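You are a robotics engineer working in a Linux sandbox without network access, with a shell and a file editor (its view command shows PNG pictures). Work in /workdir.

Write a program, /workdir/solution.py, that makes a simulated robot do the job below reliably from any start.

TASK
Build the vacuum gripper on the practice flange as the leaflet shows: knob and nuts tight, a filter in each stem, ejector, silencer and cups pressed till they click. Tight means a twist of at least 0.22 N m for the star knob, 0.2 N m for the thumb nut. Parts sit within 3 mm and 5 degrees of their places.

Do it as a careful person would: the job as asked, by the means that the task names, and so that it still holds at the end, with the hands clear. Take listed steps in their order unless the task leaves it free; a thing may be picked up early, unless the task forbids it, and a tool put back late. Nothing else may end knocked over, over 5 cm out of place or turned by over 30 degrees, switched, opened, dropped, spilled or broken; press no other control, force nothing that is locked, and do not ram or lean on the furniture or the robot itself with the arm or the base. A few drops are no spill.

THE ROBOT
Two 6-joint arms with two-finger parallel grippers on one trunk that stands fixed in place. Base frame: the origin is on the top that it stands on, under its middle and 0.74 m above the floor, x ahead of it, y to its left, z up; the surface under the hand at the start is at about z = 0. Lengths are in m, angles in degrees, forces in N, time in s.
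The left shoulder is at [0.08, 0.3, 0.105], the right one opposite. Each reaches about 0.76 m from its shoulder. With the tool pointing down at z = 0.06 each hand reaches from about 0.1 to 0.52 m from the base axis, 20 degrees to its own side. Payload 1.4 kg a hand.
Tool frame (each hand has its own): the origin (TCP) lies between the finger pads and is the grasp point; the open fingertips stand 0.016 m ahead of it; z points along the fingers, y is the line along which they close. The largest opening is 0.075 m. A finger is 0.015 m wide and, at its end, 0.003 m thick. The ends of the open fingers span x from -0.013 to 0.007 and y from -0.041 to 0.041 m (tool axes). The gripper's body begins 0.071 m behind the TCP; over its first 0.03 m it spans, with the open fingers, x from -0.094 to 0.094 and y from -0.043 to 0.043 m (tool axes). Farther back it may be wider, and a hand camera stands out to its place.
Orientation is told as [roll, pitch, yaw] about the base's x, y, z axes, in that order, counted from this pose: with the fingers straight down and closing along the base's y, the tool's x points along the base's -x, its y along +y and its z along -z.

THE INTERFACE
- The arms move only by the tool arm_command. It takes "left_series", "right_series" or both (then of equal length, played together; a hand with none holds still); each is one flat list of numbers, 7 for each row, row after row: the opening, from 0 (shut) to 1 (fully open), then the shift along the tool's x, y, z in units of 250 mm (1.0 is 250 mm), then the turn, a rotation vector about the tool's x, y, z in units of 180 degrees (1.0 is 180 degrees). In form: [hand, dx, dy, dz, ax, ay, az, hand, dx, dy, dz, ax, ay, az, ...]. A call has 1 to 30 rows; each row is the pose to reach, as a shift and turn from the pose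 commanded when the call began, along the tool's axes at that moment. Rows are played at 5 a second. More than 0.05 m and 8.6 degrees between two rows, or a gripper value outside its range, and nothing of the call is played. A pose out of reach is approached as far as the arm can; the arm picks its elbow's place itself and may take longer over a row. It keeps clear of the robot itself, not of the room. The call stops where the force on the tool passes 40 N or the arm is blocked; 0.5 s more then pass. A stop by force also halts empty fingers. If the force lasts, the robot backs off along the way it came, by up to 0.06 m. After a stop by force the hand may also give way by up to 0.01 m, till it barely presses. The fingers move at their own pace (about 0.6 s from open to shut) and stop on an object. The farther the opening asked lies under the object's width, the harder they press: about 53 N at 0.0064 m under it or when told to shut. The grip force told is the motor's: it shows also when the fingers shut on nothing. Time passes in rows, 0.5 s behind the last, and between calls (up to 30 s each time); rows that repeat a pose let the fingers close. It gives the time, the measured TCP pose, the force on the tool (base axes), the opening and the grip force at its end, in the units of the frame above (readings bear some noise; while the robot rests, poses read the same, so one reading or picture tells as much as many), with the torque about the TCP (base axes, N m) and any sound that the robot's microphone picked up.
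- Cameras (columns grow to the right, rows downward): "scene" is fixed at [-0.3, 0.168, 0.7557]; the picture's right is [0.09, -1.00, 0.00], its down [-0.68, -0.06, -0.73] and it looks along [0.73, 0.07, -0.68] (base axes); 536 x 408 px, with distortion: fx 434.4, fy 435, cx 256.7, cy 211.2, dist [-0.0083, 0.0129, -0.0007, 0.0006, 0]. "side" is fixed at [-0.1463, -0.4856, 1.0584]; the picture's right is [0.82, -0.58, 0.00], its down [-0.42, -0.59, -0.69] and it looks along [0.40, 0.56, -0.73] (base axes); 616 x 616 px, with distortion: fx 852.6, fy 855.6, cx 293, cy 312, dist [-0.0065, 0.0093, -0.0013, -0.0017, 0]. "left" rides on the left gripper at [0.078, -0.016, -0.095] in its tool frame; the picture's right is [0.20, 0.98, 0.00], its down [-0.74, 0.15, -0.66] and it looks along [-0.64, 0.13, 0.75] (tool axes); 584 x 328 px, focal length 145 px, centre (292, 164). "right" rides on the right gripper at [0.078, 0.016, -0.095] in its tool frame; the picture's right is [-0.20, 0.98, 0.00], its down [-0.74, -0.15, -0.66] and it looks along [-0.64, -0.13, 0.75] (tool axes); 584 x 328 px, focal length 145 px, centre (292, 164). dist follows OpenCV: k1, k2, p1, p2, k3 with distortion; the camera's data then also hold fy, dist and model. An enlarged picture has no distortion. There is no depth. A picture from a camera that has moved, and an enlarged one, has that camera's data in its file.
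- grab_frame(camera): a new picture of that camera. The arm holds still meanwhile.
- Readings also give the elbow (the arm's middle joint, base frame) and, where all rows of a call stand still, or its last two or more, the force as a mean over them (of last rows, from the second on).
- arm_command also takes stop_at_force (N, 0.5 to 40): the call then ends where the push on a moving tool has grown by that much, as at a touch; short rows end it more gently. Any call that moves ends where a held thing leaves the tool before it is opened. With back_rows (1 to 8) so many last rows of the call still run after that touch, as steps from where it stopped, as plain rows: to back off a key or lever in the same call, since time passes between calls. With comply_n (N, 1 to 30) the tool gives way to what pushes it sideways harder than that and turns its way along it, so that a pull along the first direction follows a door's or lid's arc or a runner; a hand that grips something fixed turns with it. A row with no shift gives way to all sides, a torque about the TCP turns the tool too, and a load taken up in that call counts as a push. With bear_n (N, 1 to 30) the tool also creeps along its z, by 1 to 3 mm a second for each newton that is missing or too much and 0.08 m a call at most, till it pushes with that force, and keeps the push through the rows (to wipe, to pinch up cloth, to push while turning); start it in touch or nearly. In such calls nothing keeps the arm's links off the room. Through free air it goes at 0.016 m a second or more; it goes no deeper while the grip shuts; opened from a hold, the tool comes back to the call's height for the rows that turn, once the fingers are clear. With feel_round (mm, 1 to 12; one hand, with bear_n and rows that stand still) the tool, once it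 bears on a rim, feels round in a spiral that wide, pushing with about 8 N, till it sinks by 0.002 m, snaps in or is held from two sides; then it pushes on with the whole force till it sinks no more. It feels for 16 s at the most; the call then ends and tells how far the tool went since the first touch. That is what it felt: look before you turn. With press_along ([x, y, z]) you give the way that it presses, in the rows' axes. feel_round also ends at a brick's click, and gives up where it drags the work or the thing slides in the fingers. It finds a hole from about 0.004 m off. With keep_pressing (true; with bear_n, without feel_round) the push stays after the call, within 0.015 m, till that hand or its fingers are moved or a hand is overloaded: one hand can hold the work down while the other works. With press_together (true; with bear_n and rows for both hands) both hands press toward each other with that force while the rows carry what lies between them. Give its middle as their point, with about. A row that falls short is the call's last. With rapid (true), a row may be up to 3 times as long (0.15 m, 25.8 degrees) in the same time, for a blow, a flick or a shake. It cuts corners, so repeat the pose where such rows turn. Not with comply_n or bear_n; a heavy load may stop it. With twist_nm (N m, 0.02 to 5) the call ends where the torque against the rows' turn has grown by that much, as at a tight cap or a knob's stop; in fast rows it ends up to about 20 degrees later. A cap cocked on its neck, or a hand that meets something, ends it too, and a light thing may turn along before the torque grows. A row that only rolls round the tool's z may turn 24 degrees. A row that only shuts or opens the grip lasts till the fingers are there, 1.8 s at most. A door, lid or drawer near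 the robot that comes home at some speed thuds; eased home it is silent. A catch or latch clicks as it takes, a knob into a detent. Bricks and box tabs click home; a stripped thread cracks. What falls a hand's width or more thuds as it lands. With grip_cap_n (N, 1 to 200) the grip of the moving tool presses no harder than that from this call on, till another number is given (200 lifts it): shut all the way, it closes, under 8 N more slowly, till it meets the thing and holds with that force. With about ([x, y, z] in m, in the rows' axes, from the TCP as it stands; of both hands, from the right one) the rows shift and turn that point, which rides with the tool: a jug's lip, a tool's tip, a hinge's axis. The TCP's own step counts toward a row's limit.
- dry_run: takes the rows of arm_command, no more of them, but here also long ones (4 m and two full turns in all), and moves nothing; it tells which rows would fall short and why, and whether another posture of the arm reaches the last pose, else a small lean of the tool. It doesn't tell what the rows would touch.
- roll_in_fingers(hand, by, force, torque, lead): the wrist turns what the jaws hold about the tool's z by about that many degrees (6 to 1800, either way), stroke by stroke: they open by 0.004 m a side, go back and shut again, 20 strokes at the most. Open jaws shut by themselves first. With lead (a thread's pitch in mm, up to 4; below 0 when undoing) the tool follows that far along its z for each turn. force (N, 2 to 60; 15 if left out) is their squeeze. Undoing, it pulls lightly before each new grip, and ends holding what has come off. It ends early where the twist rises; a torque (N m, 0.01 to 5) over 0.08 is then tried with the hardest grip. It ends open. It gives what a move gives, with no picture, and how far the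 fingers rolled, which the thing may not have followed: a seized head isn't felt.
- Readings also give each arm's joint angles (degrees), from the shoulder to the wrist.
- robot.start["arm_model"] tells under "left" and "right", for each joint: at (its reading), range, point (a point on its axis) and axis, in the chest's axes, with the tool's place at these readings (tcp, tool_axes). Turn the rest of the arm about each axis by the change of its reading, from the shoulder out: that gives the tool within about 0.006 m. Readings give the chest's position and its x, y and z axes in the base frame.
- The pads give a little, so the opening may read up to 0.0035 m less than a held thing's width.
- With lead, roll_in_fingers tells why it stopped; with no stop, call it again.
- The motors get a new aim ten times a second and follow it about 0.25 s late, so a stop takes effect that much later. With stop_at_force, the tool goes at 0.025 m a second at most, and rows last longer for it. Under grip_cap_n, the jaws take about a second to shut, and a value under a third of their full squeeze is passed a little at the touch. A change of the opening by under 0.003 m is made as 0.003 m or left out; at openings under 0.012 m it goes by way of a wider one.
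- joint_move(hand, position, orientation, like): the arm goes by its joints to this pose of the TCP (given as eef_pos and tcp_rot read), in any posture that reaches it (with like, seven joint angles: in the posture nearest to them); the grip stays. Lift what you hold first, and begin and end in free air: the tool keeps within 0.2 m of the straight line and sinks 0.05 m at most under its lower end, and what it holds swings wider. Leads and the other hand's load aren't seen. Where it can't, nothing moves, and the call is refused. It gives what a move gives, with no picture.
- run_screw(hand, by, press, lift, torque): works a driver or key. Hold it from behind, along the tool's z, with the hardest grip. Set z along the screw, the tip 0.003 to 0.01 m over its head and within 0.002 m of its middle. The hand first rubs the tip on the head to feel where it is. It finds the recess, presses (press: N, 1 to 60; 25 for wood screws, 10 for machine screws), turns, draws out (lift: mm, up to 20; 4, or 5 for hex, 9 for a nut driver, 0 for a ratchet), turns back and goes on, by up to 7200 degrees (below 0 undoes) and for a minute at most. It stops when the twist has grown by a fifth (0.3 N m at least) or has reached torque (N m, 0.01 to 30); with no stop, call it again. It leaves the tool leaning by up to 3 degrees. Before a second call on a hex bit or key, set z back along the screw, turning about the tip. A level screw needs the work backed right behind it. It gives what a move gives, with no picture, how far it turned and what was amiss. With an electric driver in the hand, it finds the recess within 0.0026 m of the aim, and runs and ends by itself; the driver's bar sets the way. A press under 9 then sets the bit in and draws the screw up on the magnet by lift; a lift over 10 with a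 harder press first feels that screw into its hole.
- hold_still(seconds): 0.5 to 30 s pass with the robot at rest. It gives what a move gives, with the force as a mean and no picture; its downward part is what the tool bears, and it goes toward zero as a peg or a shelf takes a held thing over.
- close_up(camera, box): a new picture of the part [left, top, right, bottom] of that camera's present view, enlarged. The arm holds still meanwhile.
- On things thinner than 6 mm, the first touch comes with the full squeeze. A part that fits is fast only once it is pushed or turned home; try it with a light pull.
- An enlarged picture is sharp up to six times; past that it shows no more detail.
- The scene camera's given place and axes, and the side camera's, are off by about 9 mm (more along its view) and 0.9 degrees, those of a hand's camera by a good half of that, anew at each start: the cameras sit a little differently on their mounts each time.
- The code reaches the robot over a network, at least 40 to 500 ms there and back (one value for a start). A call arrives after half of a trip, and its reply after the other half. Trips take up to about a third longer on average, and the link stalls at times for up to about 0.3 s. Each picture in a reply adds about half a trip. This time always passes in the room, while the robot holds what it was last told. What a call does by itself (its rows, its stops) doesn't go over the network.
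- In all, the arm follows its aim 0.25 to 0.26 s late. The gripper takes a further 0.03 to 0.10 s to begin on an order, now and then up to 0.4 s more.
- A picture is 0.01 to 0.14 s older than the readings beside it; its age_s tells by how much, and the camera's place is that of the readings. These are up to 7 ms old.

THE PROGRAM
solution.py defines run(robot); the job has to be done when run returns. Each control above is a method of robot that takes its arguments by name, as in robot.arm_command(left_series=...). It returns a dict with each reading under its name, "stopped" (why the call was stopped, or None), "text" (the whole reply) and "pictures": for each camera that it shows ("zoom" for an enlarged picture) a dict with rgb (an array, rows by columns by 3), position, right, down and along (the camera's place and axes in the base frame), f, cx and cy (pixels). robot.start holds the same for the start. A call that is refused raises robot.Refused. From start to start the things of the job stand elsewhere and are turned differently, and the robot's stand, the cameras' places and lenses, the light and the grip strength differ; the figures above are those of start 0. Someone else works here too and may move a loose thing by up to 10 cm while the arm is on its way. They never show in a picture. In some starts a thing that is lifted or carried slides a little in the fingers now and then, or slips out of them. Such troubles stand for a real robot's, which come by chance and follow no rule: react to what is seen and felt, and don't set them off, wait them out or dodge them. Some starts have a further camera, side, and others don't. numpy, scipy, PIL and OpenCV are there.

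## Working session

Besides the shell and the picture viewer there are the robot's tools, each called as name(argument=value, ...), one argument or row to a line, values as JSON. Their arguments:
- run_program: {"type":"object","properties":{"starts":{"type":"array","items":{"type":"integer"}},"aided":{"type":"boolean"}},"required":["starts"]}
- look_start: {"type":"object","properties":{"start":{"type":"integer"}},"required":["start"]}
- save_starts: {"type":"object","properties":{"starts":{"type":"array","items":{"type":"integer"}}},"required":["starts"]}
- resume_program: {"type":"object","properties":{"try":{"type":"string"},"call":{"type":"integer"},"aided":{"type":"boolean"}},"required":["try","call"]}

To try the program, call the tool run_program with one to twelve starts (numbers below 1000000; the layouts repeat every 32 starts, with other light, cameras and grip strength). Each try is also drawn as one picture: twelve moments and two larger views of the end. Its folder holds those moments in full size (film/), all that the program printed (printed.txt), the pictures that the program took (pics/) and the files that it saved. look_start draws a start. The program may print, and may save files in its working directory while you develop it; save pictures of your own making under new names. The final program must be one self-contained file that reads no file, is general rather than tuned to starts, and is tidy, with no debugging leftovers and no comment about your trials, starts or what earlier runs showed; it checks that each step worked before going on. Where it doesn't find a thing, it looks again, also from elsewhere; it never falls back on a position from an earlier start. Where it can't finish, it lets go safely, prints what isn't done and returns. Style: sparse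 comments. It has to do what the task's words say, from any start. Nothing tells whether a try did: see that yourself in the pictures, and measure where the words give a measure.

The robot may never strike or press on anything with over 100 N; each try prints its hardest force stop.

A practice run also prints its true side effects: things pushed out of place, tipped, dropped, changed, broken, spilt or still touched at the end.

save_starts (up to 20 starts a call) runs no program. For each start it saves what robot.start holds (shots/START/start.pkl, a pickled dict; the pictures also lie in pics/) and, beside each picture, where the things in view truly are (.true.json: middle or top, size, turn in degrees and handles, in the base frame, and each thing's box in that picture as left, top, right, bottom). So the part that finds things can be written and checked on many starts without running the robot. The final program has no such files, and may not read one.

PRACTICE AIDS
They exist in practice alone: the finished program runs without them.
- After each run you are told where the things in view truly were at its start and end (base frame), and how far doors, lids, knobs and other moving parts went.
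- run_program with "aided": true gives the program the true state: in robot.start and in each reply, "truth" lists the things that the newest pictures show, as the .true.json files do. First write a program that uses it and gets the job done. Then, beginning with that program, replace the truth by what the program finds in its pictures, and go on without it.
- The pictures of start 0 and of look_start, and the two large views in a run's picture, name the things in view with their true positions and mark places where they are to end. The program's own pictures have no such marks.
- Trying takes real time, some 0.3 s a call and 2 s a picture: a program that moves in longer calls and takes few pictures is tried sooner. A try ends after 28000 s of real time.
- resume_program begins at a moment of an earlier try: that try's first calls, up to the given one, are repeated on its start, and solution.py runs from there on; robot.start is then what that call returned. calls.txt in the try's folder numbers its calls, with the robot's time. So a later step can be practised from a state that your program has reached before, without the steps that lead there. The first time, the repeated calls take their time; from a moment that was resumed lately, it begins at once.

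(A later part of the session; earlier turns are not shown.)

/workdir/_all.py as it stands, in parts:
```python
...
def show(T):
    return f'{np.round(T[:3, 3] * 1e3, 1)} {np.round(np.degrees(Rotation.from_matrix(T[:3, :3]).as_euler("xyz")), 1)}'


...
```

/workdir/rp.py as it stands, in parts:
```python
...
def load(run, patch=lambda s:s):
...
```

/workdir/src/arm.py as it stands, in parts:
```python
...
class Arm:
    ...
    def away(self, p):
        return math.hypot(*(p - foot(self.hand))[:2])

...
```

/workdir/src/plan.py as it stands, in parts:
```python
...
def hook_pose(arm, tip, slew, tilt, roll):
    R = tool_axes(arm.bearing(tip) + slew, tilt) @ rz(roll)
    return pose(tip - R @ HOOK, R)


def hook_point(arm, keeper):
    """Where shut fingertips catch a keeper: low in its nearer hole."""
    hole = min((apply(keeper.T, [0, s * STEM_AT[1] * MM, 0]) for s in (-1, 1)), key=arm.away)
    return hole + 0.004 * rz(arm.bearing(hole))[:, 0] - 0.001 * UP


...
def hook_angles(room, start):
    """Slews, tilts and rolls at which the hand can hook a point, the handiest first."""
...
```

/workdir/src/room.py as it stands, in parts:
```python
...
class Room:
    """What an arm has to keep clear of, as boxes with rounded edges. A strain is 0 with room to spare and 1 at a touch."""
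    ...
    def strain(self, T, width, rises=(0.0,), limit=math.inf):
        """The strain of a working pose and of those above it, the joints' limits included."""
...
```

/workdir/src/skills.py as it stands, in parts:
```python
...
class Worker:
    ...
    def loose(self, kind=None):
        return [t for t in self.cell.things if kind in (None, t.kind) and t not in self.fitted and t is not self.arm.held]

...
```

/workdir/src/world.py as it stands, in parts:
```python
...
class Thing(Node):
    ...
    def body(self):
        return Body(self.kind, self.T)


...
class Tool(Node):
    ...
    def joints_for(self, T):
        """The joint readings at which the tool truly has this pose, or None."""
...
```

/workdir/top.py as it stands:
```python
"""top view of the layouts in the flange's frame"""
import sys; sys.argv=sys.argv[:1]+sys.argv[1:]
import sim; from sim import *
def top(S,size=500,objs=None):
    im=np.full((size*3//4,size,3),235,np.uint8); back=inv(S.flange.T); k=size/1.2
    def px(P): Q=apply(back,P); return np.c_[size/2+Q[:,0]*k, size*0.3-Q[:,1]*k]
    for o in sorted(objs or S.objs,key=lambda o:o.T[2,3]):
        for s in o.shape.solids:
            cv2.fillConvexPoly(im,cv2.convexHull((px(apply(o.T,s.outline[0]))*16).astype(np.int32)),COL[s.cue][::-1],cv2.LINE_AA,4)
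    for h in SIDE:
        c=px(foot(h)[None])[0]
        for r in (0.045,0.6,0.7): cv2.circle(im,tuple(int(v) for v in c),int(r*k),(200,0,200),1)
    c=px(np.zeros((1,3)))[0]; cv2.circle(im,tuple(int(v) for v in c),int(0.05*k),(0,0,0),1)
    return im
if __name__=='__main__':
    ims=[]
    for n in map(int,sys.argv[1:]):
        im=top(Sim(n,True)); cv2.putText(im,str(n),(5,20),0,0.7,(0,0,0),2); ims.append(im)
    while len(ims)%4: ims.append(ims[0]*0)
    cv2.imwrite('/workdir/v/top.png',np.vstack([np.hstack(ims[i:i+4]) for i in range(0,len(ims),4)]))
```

View /workdir/v/a.png

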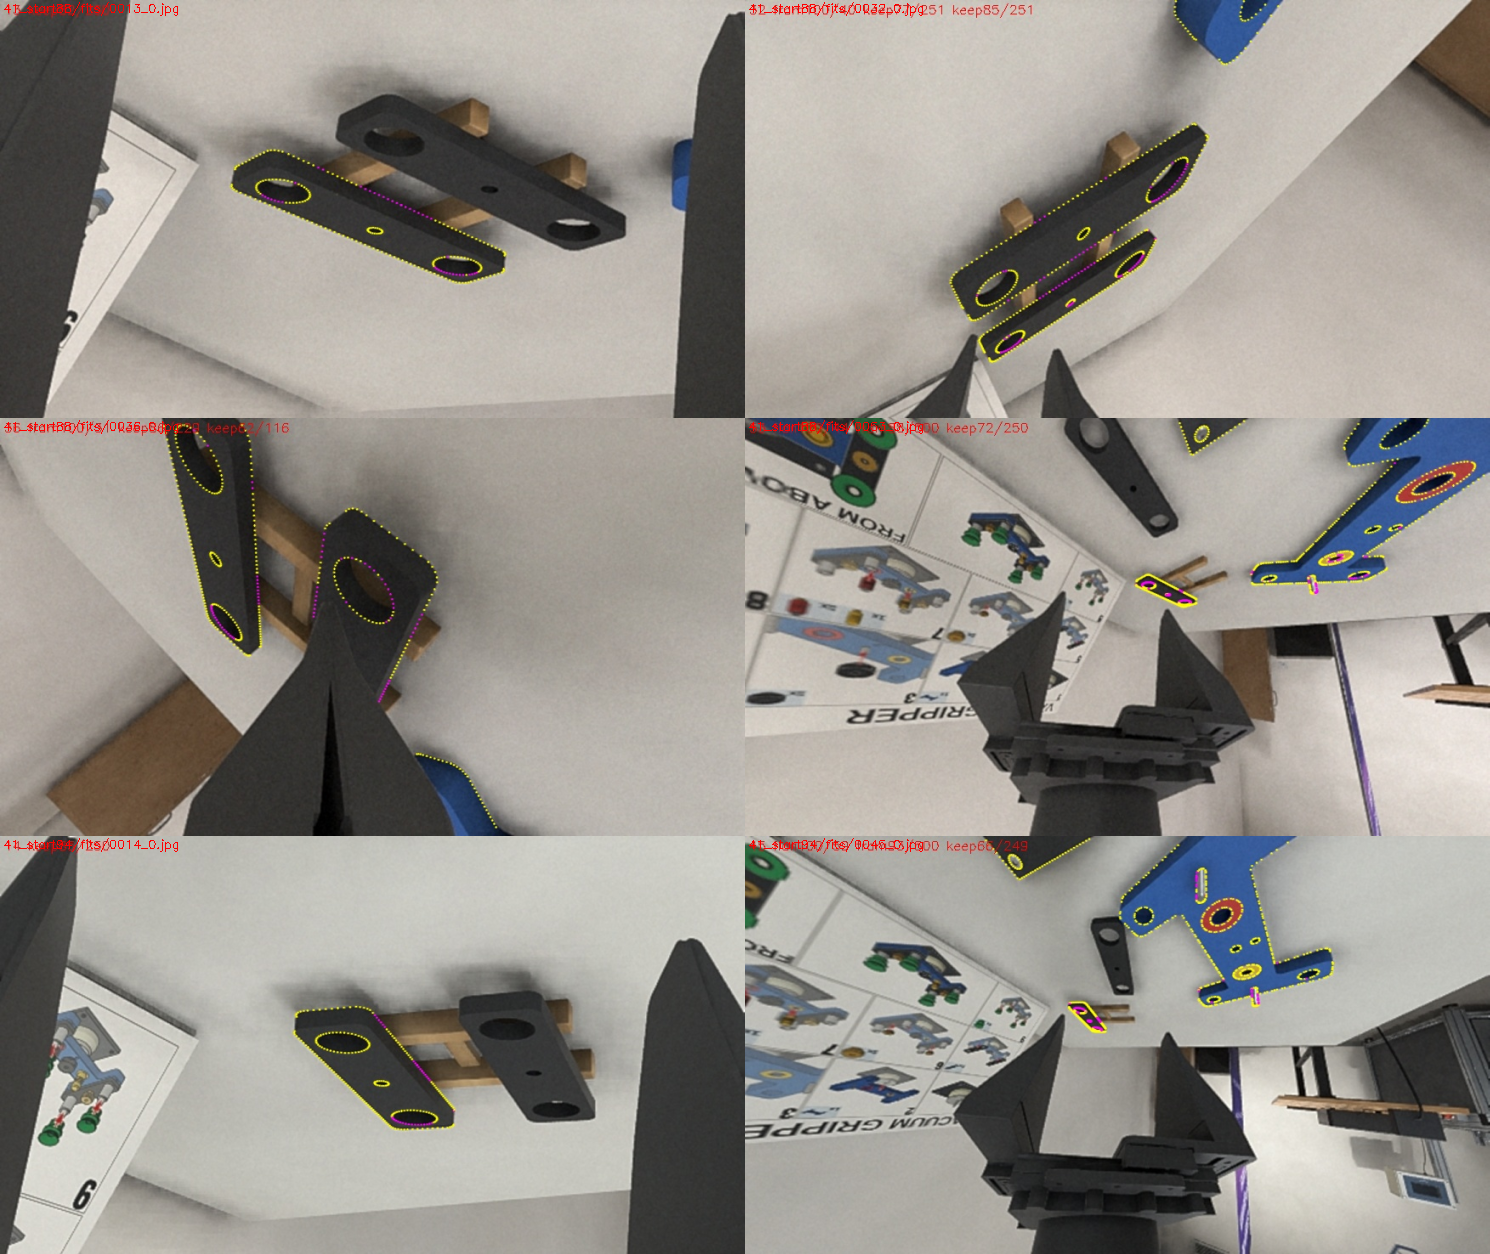

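```bash
cd /workdir && cat > t.py <<'EOF'
import sys, rp, numpy as np, math, itertools
for run in ('041_start88','041_start94'):
    g,LOG,cks=rp.load(run); globals().update({k:v for k,v in g.items() if k not in('run','__name__')})
    b=g['restore'](run,cks[1]); arm=b.arm
    k=max(b.loose('keeper'),key=lambda t:arm.away(t.p)); start=hook_point(arm,k)
    print(run,show(k.T),'hook away',arm.away(start),'vals',np.degrees(arm.tool.values[6:12]),arm.tool.values[:3]*1e3)
    for bodies in ([], [t.body() for t in b.cell.things if t is not k and t.kind=='flange'], b.bodies(k)):
        room=Room(arm,bodies); print([np.degrees(a).round() for a in hook_angles(room,start)][:6])
    room=Room(arm,[])
    for tilt in range(45,80,4):
        T=hook_pose(arm,start,0,math.radians(tilt),math.radians(-60)); q=arm.tool.joints_for(T)
        print(tilt,None if q is None else np.degrees(q).round(), [round(room.strain(hook_pose(arm,start,0,math.radians(tilt),math.radians(r)),0,(0,0.024)),2) for r in(-90,-78,-60,-40,40,60,78,90)])
EOF
python3 t.py; python3 - <<'EOF'
import pickle,numpy as np
lay=pickle.load(open('/workdir/lay.pkl','rb'))
for n in range(32):
    L=lay[n]; f=np.array([0.06,0.3 if L['flange'][1,3]>0 else -0.3]); o=[]
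    for t in L['things']:
        if t['name']=='keeper plate':
            a=np.radians(t['yaw']); c=np.array(t['centre'][:2]); y=np.array([-np.sin(a),np.cos(a)])
            o.append((round(np.linalg.norm(c-f),3),round(min(np.linalg.norm(c+s*0.05*y-f) for s in(-1,1)),3)))
    print(n,sorted(o))
EOF
```

```text
041_start88 [780.6 365.9  12. ] [  0.   -0.6 151.2] hook away 0.7009424051375185 vals [ 0.26 -0.09 -0.05 -1.64 -1.52 -0.19] [-8.81  2.26 -1.16]
[array([  0.,  60., -60.]), array([  0.,  56., -78.]), array([-24.,  54.,  78.]), array([-12.,  61., -60.]), array([-12.,  60., -78.]), array([-12.,  52.,  78.])]
[array([  0.,  60., -60.]), array([  0.,  56., -78.]), array([-24.,  54.,  78.]), array([-12.,  61., -60.]), array([-12.,  60., -78.]), array([-12.,  52.,  78.])]
[array([  0.,  58., -60.]), array([  0.,  55., -78.]), array([-12.,  61., -60.]), array([-24.,  52.,  78.]), array([-12.,  60., -78.]), array([-12.,  52.,  78.])]
45 None [inf, inf, inf, inf, inf, inf, inf, inf]
49 None [inf, inf, inf, inf, inf, inf, inf, inf]
53 [ 5. 72. 32. 24. -1. 58.] [np.float64(0.12), np.float64(0.4), inf, inf, inf, inf, np.float64(1.1), np.float64(1.05)]
57 [ 5. 67. 46. 12. -2. 58.] [np.float64(0.21), np.float64(0.1), np.float64(0.14), np.float64(0.79), np.float64(1.45), np.float64(0.67), np.float64(1.08), np.float64(1.15)]
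61 [ 5. 64. 55.  2. -2. 58.] [np.float64(0.57), np.float64(0.45), np.float64(0.17), np.float64(0.94), np.float64(1.94), np.float64(1.13), np.float64(1.09), np.float64(1.29)]
65 [ 5. 63. 61. -7. -2. 59.] [np.float64(0.93), np.float64(0.81), np.float64(0.51), np.float64(1.4), np.float64(2.43), np.float64(1.59), np.float64(1.13), np.float64(1.46)]
69 [  5.  62.  66. -16.  -2.  59.] [np.float64(1.29), np.float64(1.17), np.float64(0.86), np.float64(1.85), np.float64(2.92), np.float64(2.05), np.float64(1.2), np.float64(1.66)]
73 [  5.  62.  70. -24.  -2.  59.] [np.float64(1.66), np.float64(1.53), np.float64(1.22), np.float64(2.3), np.float64(3.4), np.float64(2.51), np.float64(1.53), np.float64(1.89)]
77 [  5.  63.  72. -31.  -2.  59.] [np.float64(2.02), np.float64(1.89), np.float64(1.57), np.float64(2.75), np.float64(3.87), np.float64(2.97), np.float64(1.89), np.float64(2.15)]
041_start94 [814.  421.   12.1] [  0.   -0.2 124.1] hook away 0.7226625289452461 vals [-0.24 -0.52  0.4  -5.51  1.92 -0.06] [-17.16  -1.95  -1.63]
[array([ 12.,  66., -60.]), array([-12.,  63.,  78.]), array([ 12.,  63., -78.]), array([-24.,  64.,  78.]), array([ 24.,  64., -78.]), array([  0.,  66., -78.])]
[array([ 12.,  66., -60.]), array([-12.,  63.,  78.]), array([ 12.,  63., -78.]), array([-24.,  64.,  78.]), array([ 24.,  64., -78.]), array([  0.,  66., -78.])]
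[array([ 12.,  66., -60.]), array([-12.,  63.,  78.]), array([ 12.,  63., -78.]), array([-24.,  64.,  78.]), array([ 24.,  64., -78.]), array([  0.,  66., -78.])]
45 None [inf, inf, inf, inf, inf, inf, inf, inf]
49 None [inf, inf, inf, inf, inf, inf, inf, inf]
53 None [inf, inf, inf, inf, inf, inf, inf, inf]
57 None [inf, inf, inf, inf, inf, inf, inf, inf]
61 None [inf, inf, inf, inf, inf, inf, inf, inf]
65 None [np.float64(0.93), np.float64(0.81), inf, inf, inf, inf, np.float64(0.81), np.float64(0.93)]
69 [12. 73. 44. -1. -5. 58.] [np.float64(1.29), np.float64(1.17), np.float64(0.86), inf, inf, np.float64(2.05), np.float64(1.17), np.float64(1.29)]
73 [ 12.  72.  51. -10.  -6.  59.] [np.float64(1.66), np.float64(1.53), np.float64(1.21), np.float64(2.3), np.float64(3.4), np.float64(2.51), np.float64(1.53), np.float64(1.66)]
77 [ 12.  72.  55. -18.  -6.  59.] [np.float64(2.02), np.float64(1.89), np.float64(1.57), np.float64(2.75), np.float64(3.87), np.float64(2.97), np.float64(1.89), np.float64(2.02)]
0 [(np.float64(0.707), np.float64(0.665)), (np.float64(0.748), np.float64(0.708))]
1 [(np.float64(0.613), np.float64(0.59)), (np.float64(0.677), np.float64(0.656))]
2 [(np.float64(0.63), np.float64(0.593)), (np.float64(0.678), np.float64(0.644))]
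3 [(np.float64(0.378), np.float64(0.35)), (np.float64(0.437), np.float64(0.414))]
4 [(np.float64(0.58), np.float64(0.543)), (np.float64(0.628), np.float64(0.594))]
5 [(np.float64(0.355), np.float64(0.327)), (np.float64(0.415), np.float64(0.391))]
6 [(np.float64(0.477), np.float64(0.431)), (np.float64(0.508), np.float64(0.465))]
7 [(np.float64(0.689), np.float64(0.665)), (np.float64(0.751), np.float64(0.728))]
8 [(np.float64(0.649), np.float64(0.61)), (np.float64(0.696), np.float64(0.66))]
9 [(np.float64(0.706), np.float64(0.662)), (np.float64(0.743), np.float64(0.701))]
10 [(np.float64(0.61), np.float64(0.573)), (np.float64(0.659), np.float64(0.625))]
11 [(np.float64(0.558), np.float64(0.512)), (np.float64(0.589), np.float64(0.546))]
12 [(np.float64(0.613), np.float64(0.576)), (np.float64(0.662), np.float64(0.628))]
13 [(np.float64(0.683), np.float64(0.635)), (np.float64(0.704), np.float64(0.657))]
14 [(np.float64(0.715), np.float64(0.681)), (np.float64(0.769), np.float64(0.738))]
15 [(np.float64(0.684), np.float64(0.654)), (np.float64(0.742), np.float64(0.715))]
16 [(np.float64(0.706), np.float64(0.667)), (np.float64(0.752), np.float64(0.716))]
17 [(np.float64(0.641), np.float64(0.591)), (np.float64(0.65), np.float64(0.601))]
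18 [(np.float64(0.698), np.float64(0.662)), (np.float64(0.748), np.float64(0.714))]
19 [(np.float64(0.604), np.float64(0.559)), (np.float64(0.638), np.float64(0.596))]
20 [(np.float64(0.611), np.float64(0.588)), (np.float64(0.674), np.float64(0.653))]
21 [(np.float64(0.58), np.float64(0.545)), (np.float64(0.631), np.float64(0.599))]
22 [(np.float64(0.718), np.float64(0.677)), (np.float64(0.76), np.float64(0.721))]
23 [(np.float64(0.648), np.float64(0.612)), (np.float64(0.699), np.float64(0.666))]
24 [(np.float64(0.665), np.float64(0.635)), (np.float64(0.723), np.float64(0.696))]
25 [(np.float64(0.663), np.float64(0.644)), (np.float64(0.729), np.float64(0.712))]
26 [(np.float64(0.643), np.float64(0.622)), (np.float64(0.707), np.float64(0.688))]
27 [(np.float64(0.722), np.float64(0.687)), (np.float64(0.774), np.float64(0.742))]
28 [(np.float64(0.656), np.float64(0.612)), (np.float64(0.693), np.float64(0.652))]
29 [(np.float64(0.605), np.float64(0.583)), (np.float64(0.669), np.float64(0.65))]
30 [(np.float64(0.73), np.float64(0.683)), (np.float64(0.759), np.float64(0.714))]
31 [(np.float64(0.641), np.float64(0.591)), (np.float64(0.647), np.float64(0.597))]
```

```bash
cd /workdir && rm -f v/*.png && python3 top.py 7 14 22 24 27 30 16 18 5 25 12 6
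```

```text
(no output)
```

View /workdir/v/top.png

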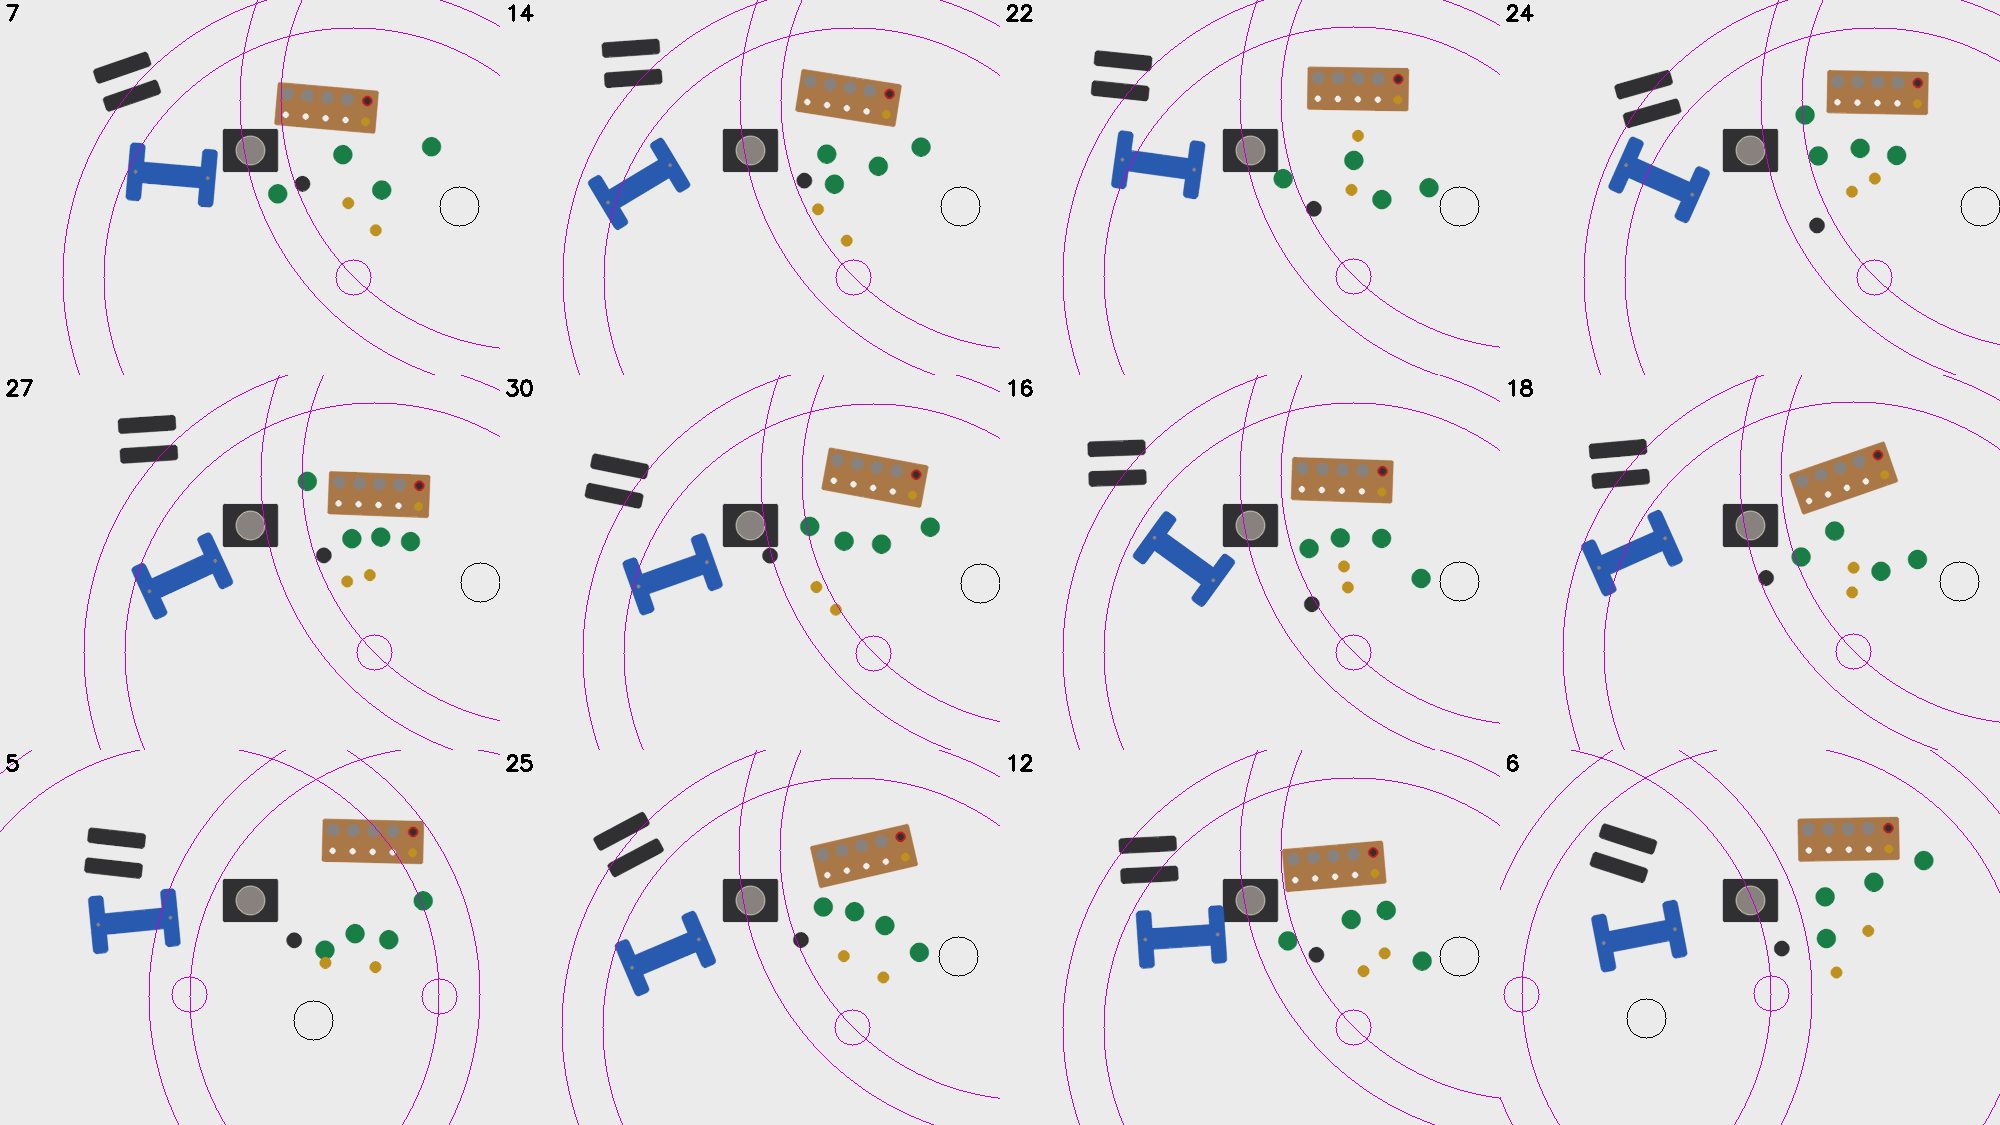

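```bash
cd /workdir && show(){ awk -v k="$2" '/=====/{on=($4" "$5==k)} on' runs/041_start$1/notes.txt | grep -v "route\|stroke\|candidate" | sed -e 's/look left.*\(cup[0-9/]*\|knob[0-9/]*\|filt[0-9/]*\).* x2/look .. \1 x2/' | cut -c1-130 | head -${3:-60}; }; show 75 "cup 16" 75; echo; show 64 "knob 1" 32; echo; show 64 "filter 12" 40
```

```text
[691 1380] ===== cup 16 real 1464 cpu 56
[693 1385]    look .. cup99/206 x2 5 
[695 1387]    look .. cup98/216 x2 6 
[696 1389] take cup [ 0.37 -1.34  0.81] [ 0.5 -0.2  1. ]
[697 1392] took cup 0.0357 [ 4.9 -0.  26.1] [-164.3  -23.2  144.5]
[700 1395]    loosened cup 0.12 -> 0.10
[700 1395]    look .. cup11/111 x2 6 
[700 1395] lifted [ 4.9 -0.  26.1] [-164.3  -23.2  144.5] [-0.5  0.6 -0.1]
[702 1400]    loosened cup 0.57 -> 0.70
[702 1400]    look .. filt94/37 x2 4 
[705 1406]    look .. cup82/158 x2 17 
[708 1412]    look .. cup83/160 x2 3 
[710 1419]   at [-0.1  0.9 22.2] [ -0.1   0.1 165.5] [ 0.1  0.4 -0.2]
[711 1421]   at [-0.6 -0.4  8.9] [  0.1   0.2 165.7] [ 0.8  0.1 -0.6]
[712 1424]   at [-0.4  0.6  2.6] [ -0.5  -0.8 165.6] [0.1 0.5 0.8]
[715 1428]    look side fram91/36 keep71/45 cup98/93 nut91/120 stem77/89 stem92/14 filt85/20 sile70/57 x2 8 
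[716 1428]    look scene keep88/43 cup100/16 nut96/27 stem87/24 sile100/20 x2 5 
[717 1428]    look .. filt83/12 x2 2 
[719 1434]    look .. cup81/158 x2 2 
[719 1434]   at [ 0.5  0.2 25.3] [ -0.2  -0.1 165.4] [-0.6  0.7 -0.3]
[720 1437]   at [-1.1  0.4  8. ] [  0.   -0.  165.5] [0.9 0.2 0. ]
[721 1439]   at [0.1 1.2 6.1] [ -0.5  -1.  165.4] [-0.5  0.6  1.6]
[724 1444]    look .. cup81/159 x2 1 
[727 1451]    look .. filt83/12 x2 2 
[729 1458]   at [ 0.1  0.6 24.7] [ -0.   -0.1 165.6] [ 1.  -0.8  0.8]
[730 1460]   at [ 1.1  1.1 10.4] [  0.1   0.1 165.5] [ 0.8 -0.5 -0.4]
[731 1462]   at [ 0.2 -1.1  6.6] [ -0.9  -1.2 165.5] [-1.5  0.   2.3]
[734 1467]    look .. cup83/159 x2 2 
[737 1474]    look .. filt83/12 x2 3 
[738 1478]   at [-0.4  1.3 24.6] [  0.1  -0.  165.6] [ 0.8  0.  -0.2]
[739 1480]   at [-0.9  1.2 10. ] [ -0.2   0.1 165.5] [ 0.7 -1.1  0.4]
[740 1482]   at [0.1 1.  2.7] [ -0.4  -0.5 165.6] [ 0.8 -0.1  0.4]
[743 1487]    look .. cup82/160 x2 1 
[746 1494]    look .. cup83/160 x2 2 
[746 1494]   at [ 0.8 -1.2 24.1] [  0.    0.1 165.5] [-2.   0.4 -0.9]
[747 1497]   at [ 0.3 -1.6  9.4] [  0.    0.  165.6] [ 3.8 -0.9  0.2]
[748 1499]   at [ 1.4 -0.8  6.7] [ -0.6  -1.1 165.5] [-1.1  1.1  3.8]
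[751 1504]    look .. cup83/159 x2 0 
[751 1504]   at [-0.9 -0.7 24.4] [ -0.   -0.1 165.5] [0.7 0.1 0. ]
[752 1507]   at [-1.5 -0.4  9.7] [ -0.1  -0.1 165.6] [0.5 0.4 0.2]
[753 1509]   at [-0.9  0.9  0.8] [ -0.5  -0.7 165.5] [ 1.1 -0.1  2.2]
[756 1514] press 19 [ 1.3 -0.6 17. ] 0.0389 []
[757 1515] press 21.5 [ 1.1 -0.3 19.7] 0.0389 []
[758 1516] HEARD snap None
[758 1516] press 24 [ 0.9  0.  21. ] 0.0389 ['snap']
[762 1522]    look .. cup99/214 x2 1 
[762 1522] inspect cup 1.00 [-0.2  0.1 -0.2] [ -0.2  -0.4 165.6]

[159 228] ===== knob 1 real 251 cpu 26
[161 232]    look .. knob86/107 x2 4 
[164 236]    look .. knob80/107 x2 0 
[167 243] take knob [-0.67  0.96  0.07] [ 0.  -0.2  0.3]
[168 245] took knob 0.0347 [ 2.8  0.  20.4] [ 171.4  -13.7 -147.4]
[171 248]    look .. knob91/80 x2 5 
[171 248] lifted [ 2.5  0.1 20.4] [ 171.2  -13.9 -147.3] [-0.4 -0.2 -1.2]
[173 251]    look .. knob96/61 x2 8 
[175 252]    look .. knob90/81 x2 8 
[178 258]    look .. knob92/81 x2 1 
[180 264]   at [-0.2 -0.1 17.6] [   0.     0.1 -162.6] [ 0.   0.1 -0.9]
[181 266]   at [-0.7  0.7 13. ] [  -0.5   -0.1 -162.5] [0.6 0.4 6.1]
[184 270]    look side flan98/327 knob95/43 fram93/470 x2 8 
[185 270]    look scene fram92/241 x2 4 
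[186 270]    look .. knob91/81 x2 1 
[189 277]    look .. knob93/81 x2 3 
[190 280]   at [ 0.   0.2 19.5] [  -0.2    0.1 -162.6] [-0.5 -1.  -0.8]
[191 282]   at [-0.5  1.7 12.7] [  -1.3   -0.4 -162.6] [-1.5 -0.3  2.7]
[194 286]    look .. knob90/81 x2 2 
[196 290]    look .. knob91/81 x2 2 
[196 290]   at [-0.1  0.6 19.3] [  -0.1   -0.2 -162.5] [-0.7  0.3 -1.6]
[197 292]   at [-0.9  1.3 13.2] [  -1.2   -0.4 -162.4] [ 0.1 -0.6  4.9]
[200 296]    look .. knob92/81 x2 2 
[202 300]    look .. knob91/81 x2 6 
[204 306]   at [ 0.8 -0.3 18.8] [   0.    -0.  -162.5] [ 0.3 -0.6  0.5]
[205 308]   at [-0.8 -1.   7.1] [  -0.     0.1 -162.5] [ 1.7 -1.9  4.4]
[206 309]   at [-0.2 -0.4  7.1] [  -0.     0.1 -162.5] [ 2.1 -0.7  4.8]
[211 321]    look .. knob85/108 x2 4 
[217 335]    look .. knob94/109 x2 2 
[235 387]    look .. knob87/108 x2 2 
[241 402]    look .. knob94/108 x2 1 
[256 449] STOP None stopped in row 25 (left hand): the torque grew by the amount asked; the commanded pose is now the measured one

[689 1227] ===== filter 12 real 1331 cpu 61
[691 1231]    look .. filt97/39 x2 15 
[694 1236]    look .. filt86/15 x2 2 
[696 1240] take filter [-0.78  0.44 -0.94] [-0.1 -0.3  0.2]
[697 1241] took filter 0.0105 [ 9.2 -0.  32.4] [158.3  -3.7 -99.2]
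[700 1244]    look .. filt85/56 x2 7 
[700 1244] lifted [ 8.8  0.  31.8] [159.   -3.8 -99.1] [ 0.1 -0.8  0.4]
[700 1244] TROUBLE a pose lies out of reach
[704 1248]    look .. filt95/40 x2 8 
[706 1250]    look .. filt81/16 x2 4 
[708 1253]    look .. filt84/13 x2 16 
[710 1258]   at [-1.1 -0.6 16.6] [-0.1  0.1 -0.1] [-1.   0.7 -0.2]
[711 1261]   at [ 0.6 -0.6  0.9] [-0.3  0.  -0.1] [0.7 0.4 2.6]
[712 1262]   at [0.6 0.7 0.5] [-0.1 -0.  -0. ] [-0.1  0.7  6.5]
[717 1268]    look .. filt100/38 x2 9 
[719 1269]    look .. filt94/18 x2 4 
[720 1271] take filter [0.81 1.06 0.16] [ 0.3 -1.1  0.1]
[721 1272] took filter 0.0106 [10.2  0.  31.4] [152.5  -4.6 -98.7]
[724 1275]    loosened filter 0.54 -> 0.57
[724 1275]    look .. filt54/50 x2 13 
[724 1275] lifted [10.4  0.8 31. ] [153.   -4.6 -98.7] [-0.5 -0.4 -0.4]
[726 1278]    loosened filter 0.67 -> 0.53
[726 1278]    look .. filt67/52 x2 2 
[729 1282]    loosened filter 0.65 -> 0.75
[729 1282]    look .. filt65/52 x2 3 
[732 1288]    loosened filter 0.57 -> 0.58
[732 1288]    look .. filt56/53 x2 2 
[734 1294]   at [ 0.1  0.1 16.2] [-0.1  0.1 53. ] [0.7 0.2 0.6]
[735 1296]   at [0.4 0.1 4. ] [ 0.  -0.1 52.9] [ 0.2 -0.3  0. ]
[736 1297]   at [ 0.3 -0.   0.4] [ 0.3 -0.2 52.9] [ 0.2 -0.2  3.6]
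[740 1301]    loosened filter 0.73 -> 0.65
[740 1301]    look .. filt72/37 x2 1 
[740 1301] inspect filter 0.73 [-0.2 -0.1  0.2] [-0.  -0.  53.1]
```

```bash
cd /workdir && cat > t.py <<'EOF'
import pickle,sys,numpy as np,glob
for run in sorted(glob.glob('runs/039*')+glob.glob('runs/041*')):
    L=pickle.load(open(run+'/log.pkl','rb')); last={}; ev=[]; held=0; tcp=None; lasthold=-99
    for n,nm,a,r in L:
        h='right' if run.endswith('70') else 'left'
        if h+'_eef_pos' in r: tcp=np.array(r[h+'_eef_pos'])
        for t in r.get('truth') or []:
            if t.get('tilt',0) and t['tilt']>25: ev.append((n,t['name'],'tilt',t['tilt'],t['centre'])) if not any(e[1]==t['name'] for e in ev) else 0
    print(run,ev)
print(t)
EOF
python3 t.py; grep -c "has shifted\|gone" runs/041*/notes.txt runs/039*/notes.txt | tr '\n' ' '
```

```text
runs/039_start32 []
runs/039_start35 []
runs/039_start36 []
runs/039_start42 []
runs/041_start64 [(914, 'suction cup', 'tilt', 90, [0.435, 0.361, 0.02])]
runs/041_start67 []
runs/041_start70 []
runs/041_start71 []
runs/041_start75 []
runs/041_start76 []
runs/041_start80 []
runs/041_start84 []
runs/041_start85 []
runs/041_start88 []
runs/041_start89 []
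runs/041_start94 []
{'name': 'suction cup', 'centre': [0.182, -0.009, 0.018], 'size': [0.041, 0.041, 0.035], 'yaw': -152.0, 'tilt': 0, 'foot_top_z': [0.0, 0.035]}
runs/041_start64/notes.txt:0 runs/041_start67/notes.txt:0 runs/041_start70/notes.txt:0 runs/041_start71/notes.txt:0 runs/041_start75/notes.txt:0 runs/041_start76/notes.txt:0 runs/041_start80/notes.txt:0 runs/041_start84/notes.txt:0 runs/041_start85/notes.txt:0 runs/041_start88/notes.txt:0 runs/041_start89/notes.txt:0 runs/041_start94/notes.txt:0 runs/039_start32/notes.txt:0 runs/039_start35/notes.txt:0 runs/039_start36/notes.txt:0 runs/039_start42/notes.txt:0 
```

```bash
cd /workdir; ls; wc -l src/*.py; ls runs | tail -20
```

```text
__pycache__
_all.py
all.sh
b.sh
build.sh
cal.py
cal0.pkl
calls.py
calls2.py
devlib.py
dumps
ed.py
err0.pkl
found.pkl
last.sh
lay.pkl
lay.py
leaf.pkl
leaf.py
leaf2.py
mont.py
old
pics
refine.py
replay.py
rp.py
runs
shots
sim.py
solution.py
src
start0
study.py
study2.py
study3.py
t.py
t2.py
tfind.py
top.py
v
w0.pkl
world0.py
   273 src/arm.py
    92 src/dbg.py
   123 src/find.py
   235 src/job.py
   162 src/kin.py
   183 src/plan.py
   153 src/room.py
   163 src/shapes.py
   290 src/skills.py
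   271 src/vision.py
   213 src/world.py
  2158 total
038_start3
038_start6
038_start9
039_start32
039_start35
039_start36
039_start42
040_start0
041_start64
041_start67
041_start70
041_start71
041_start75
041_start76
041_start80
041_start84
041_start85
041_start88
041_start89
041_start94
```

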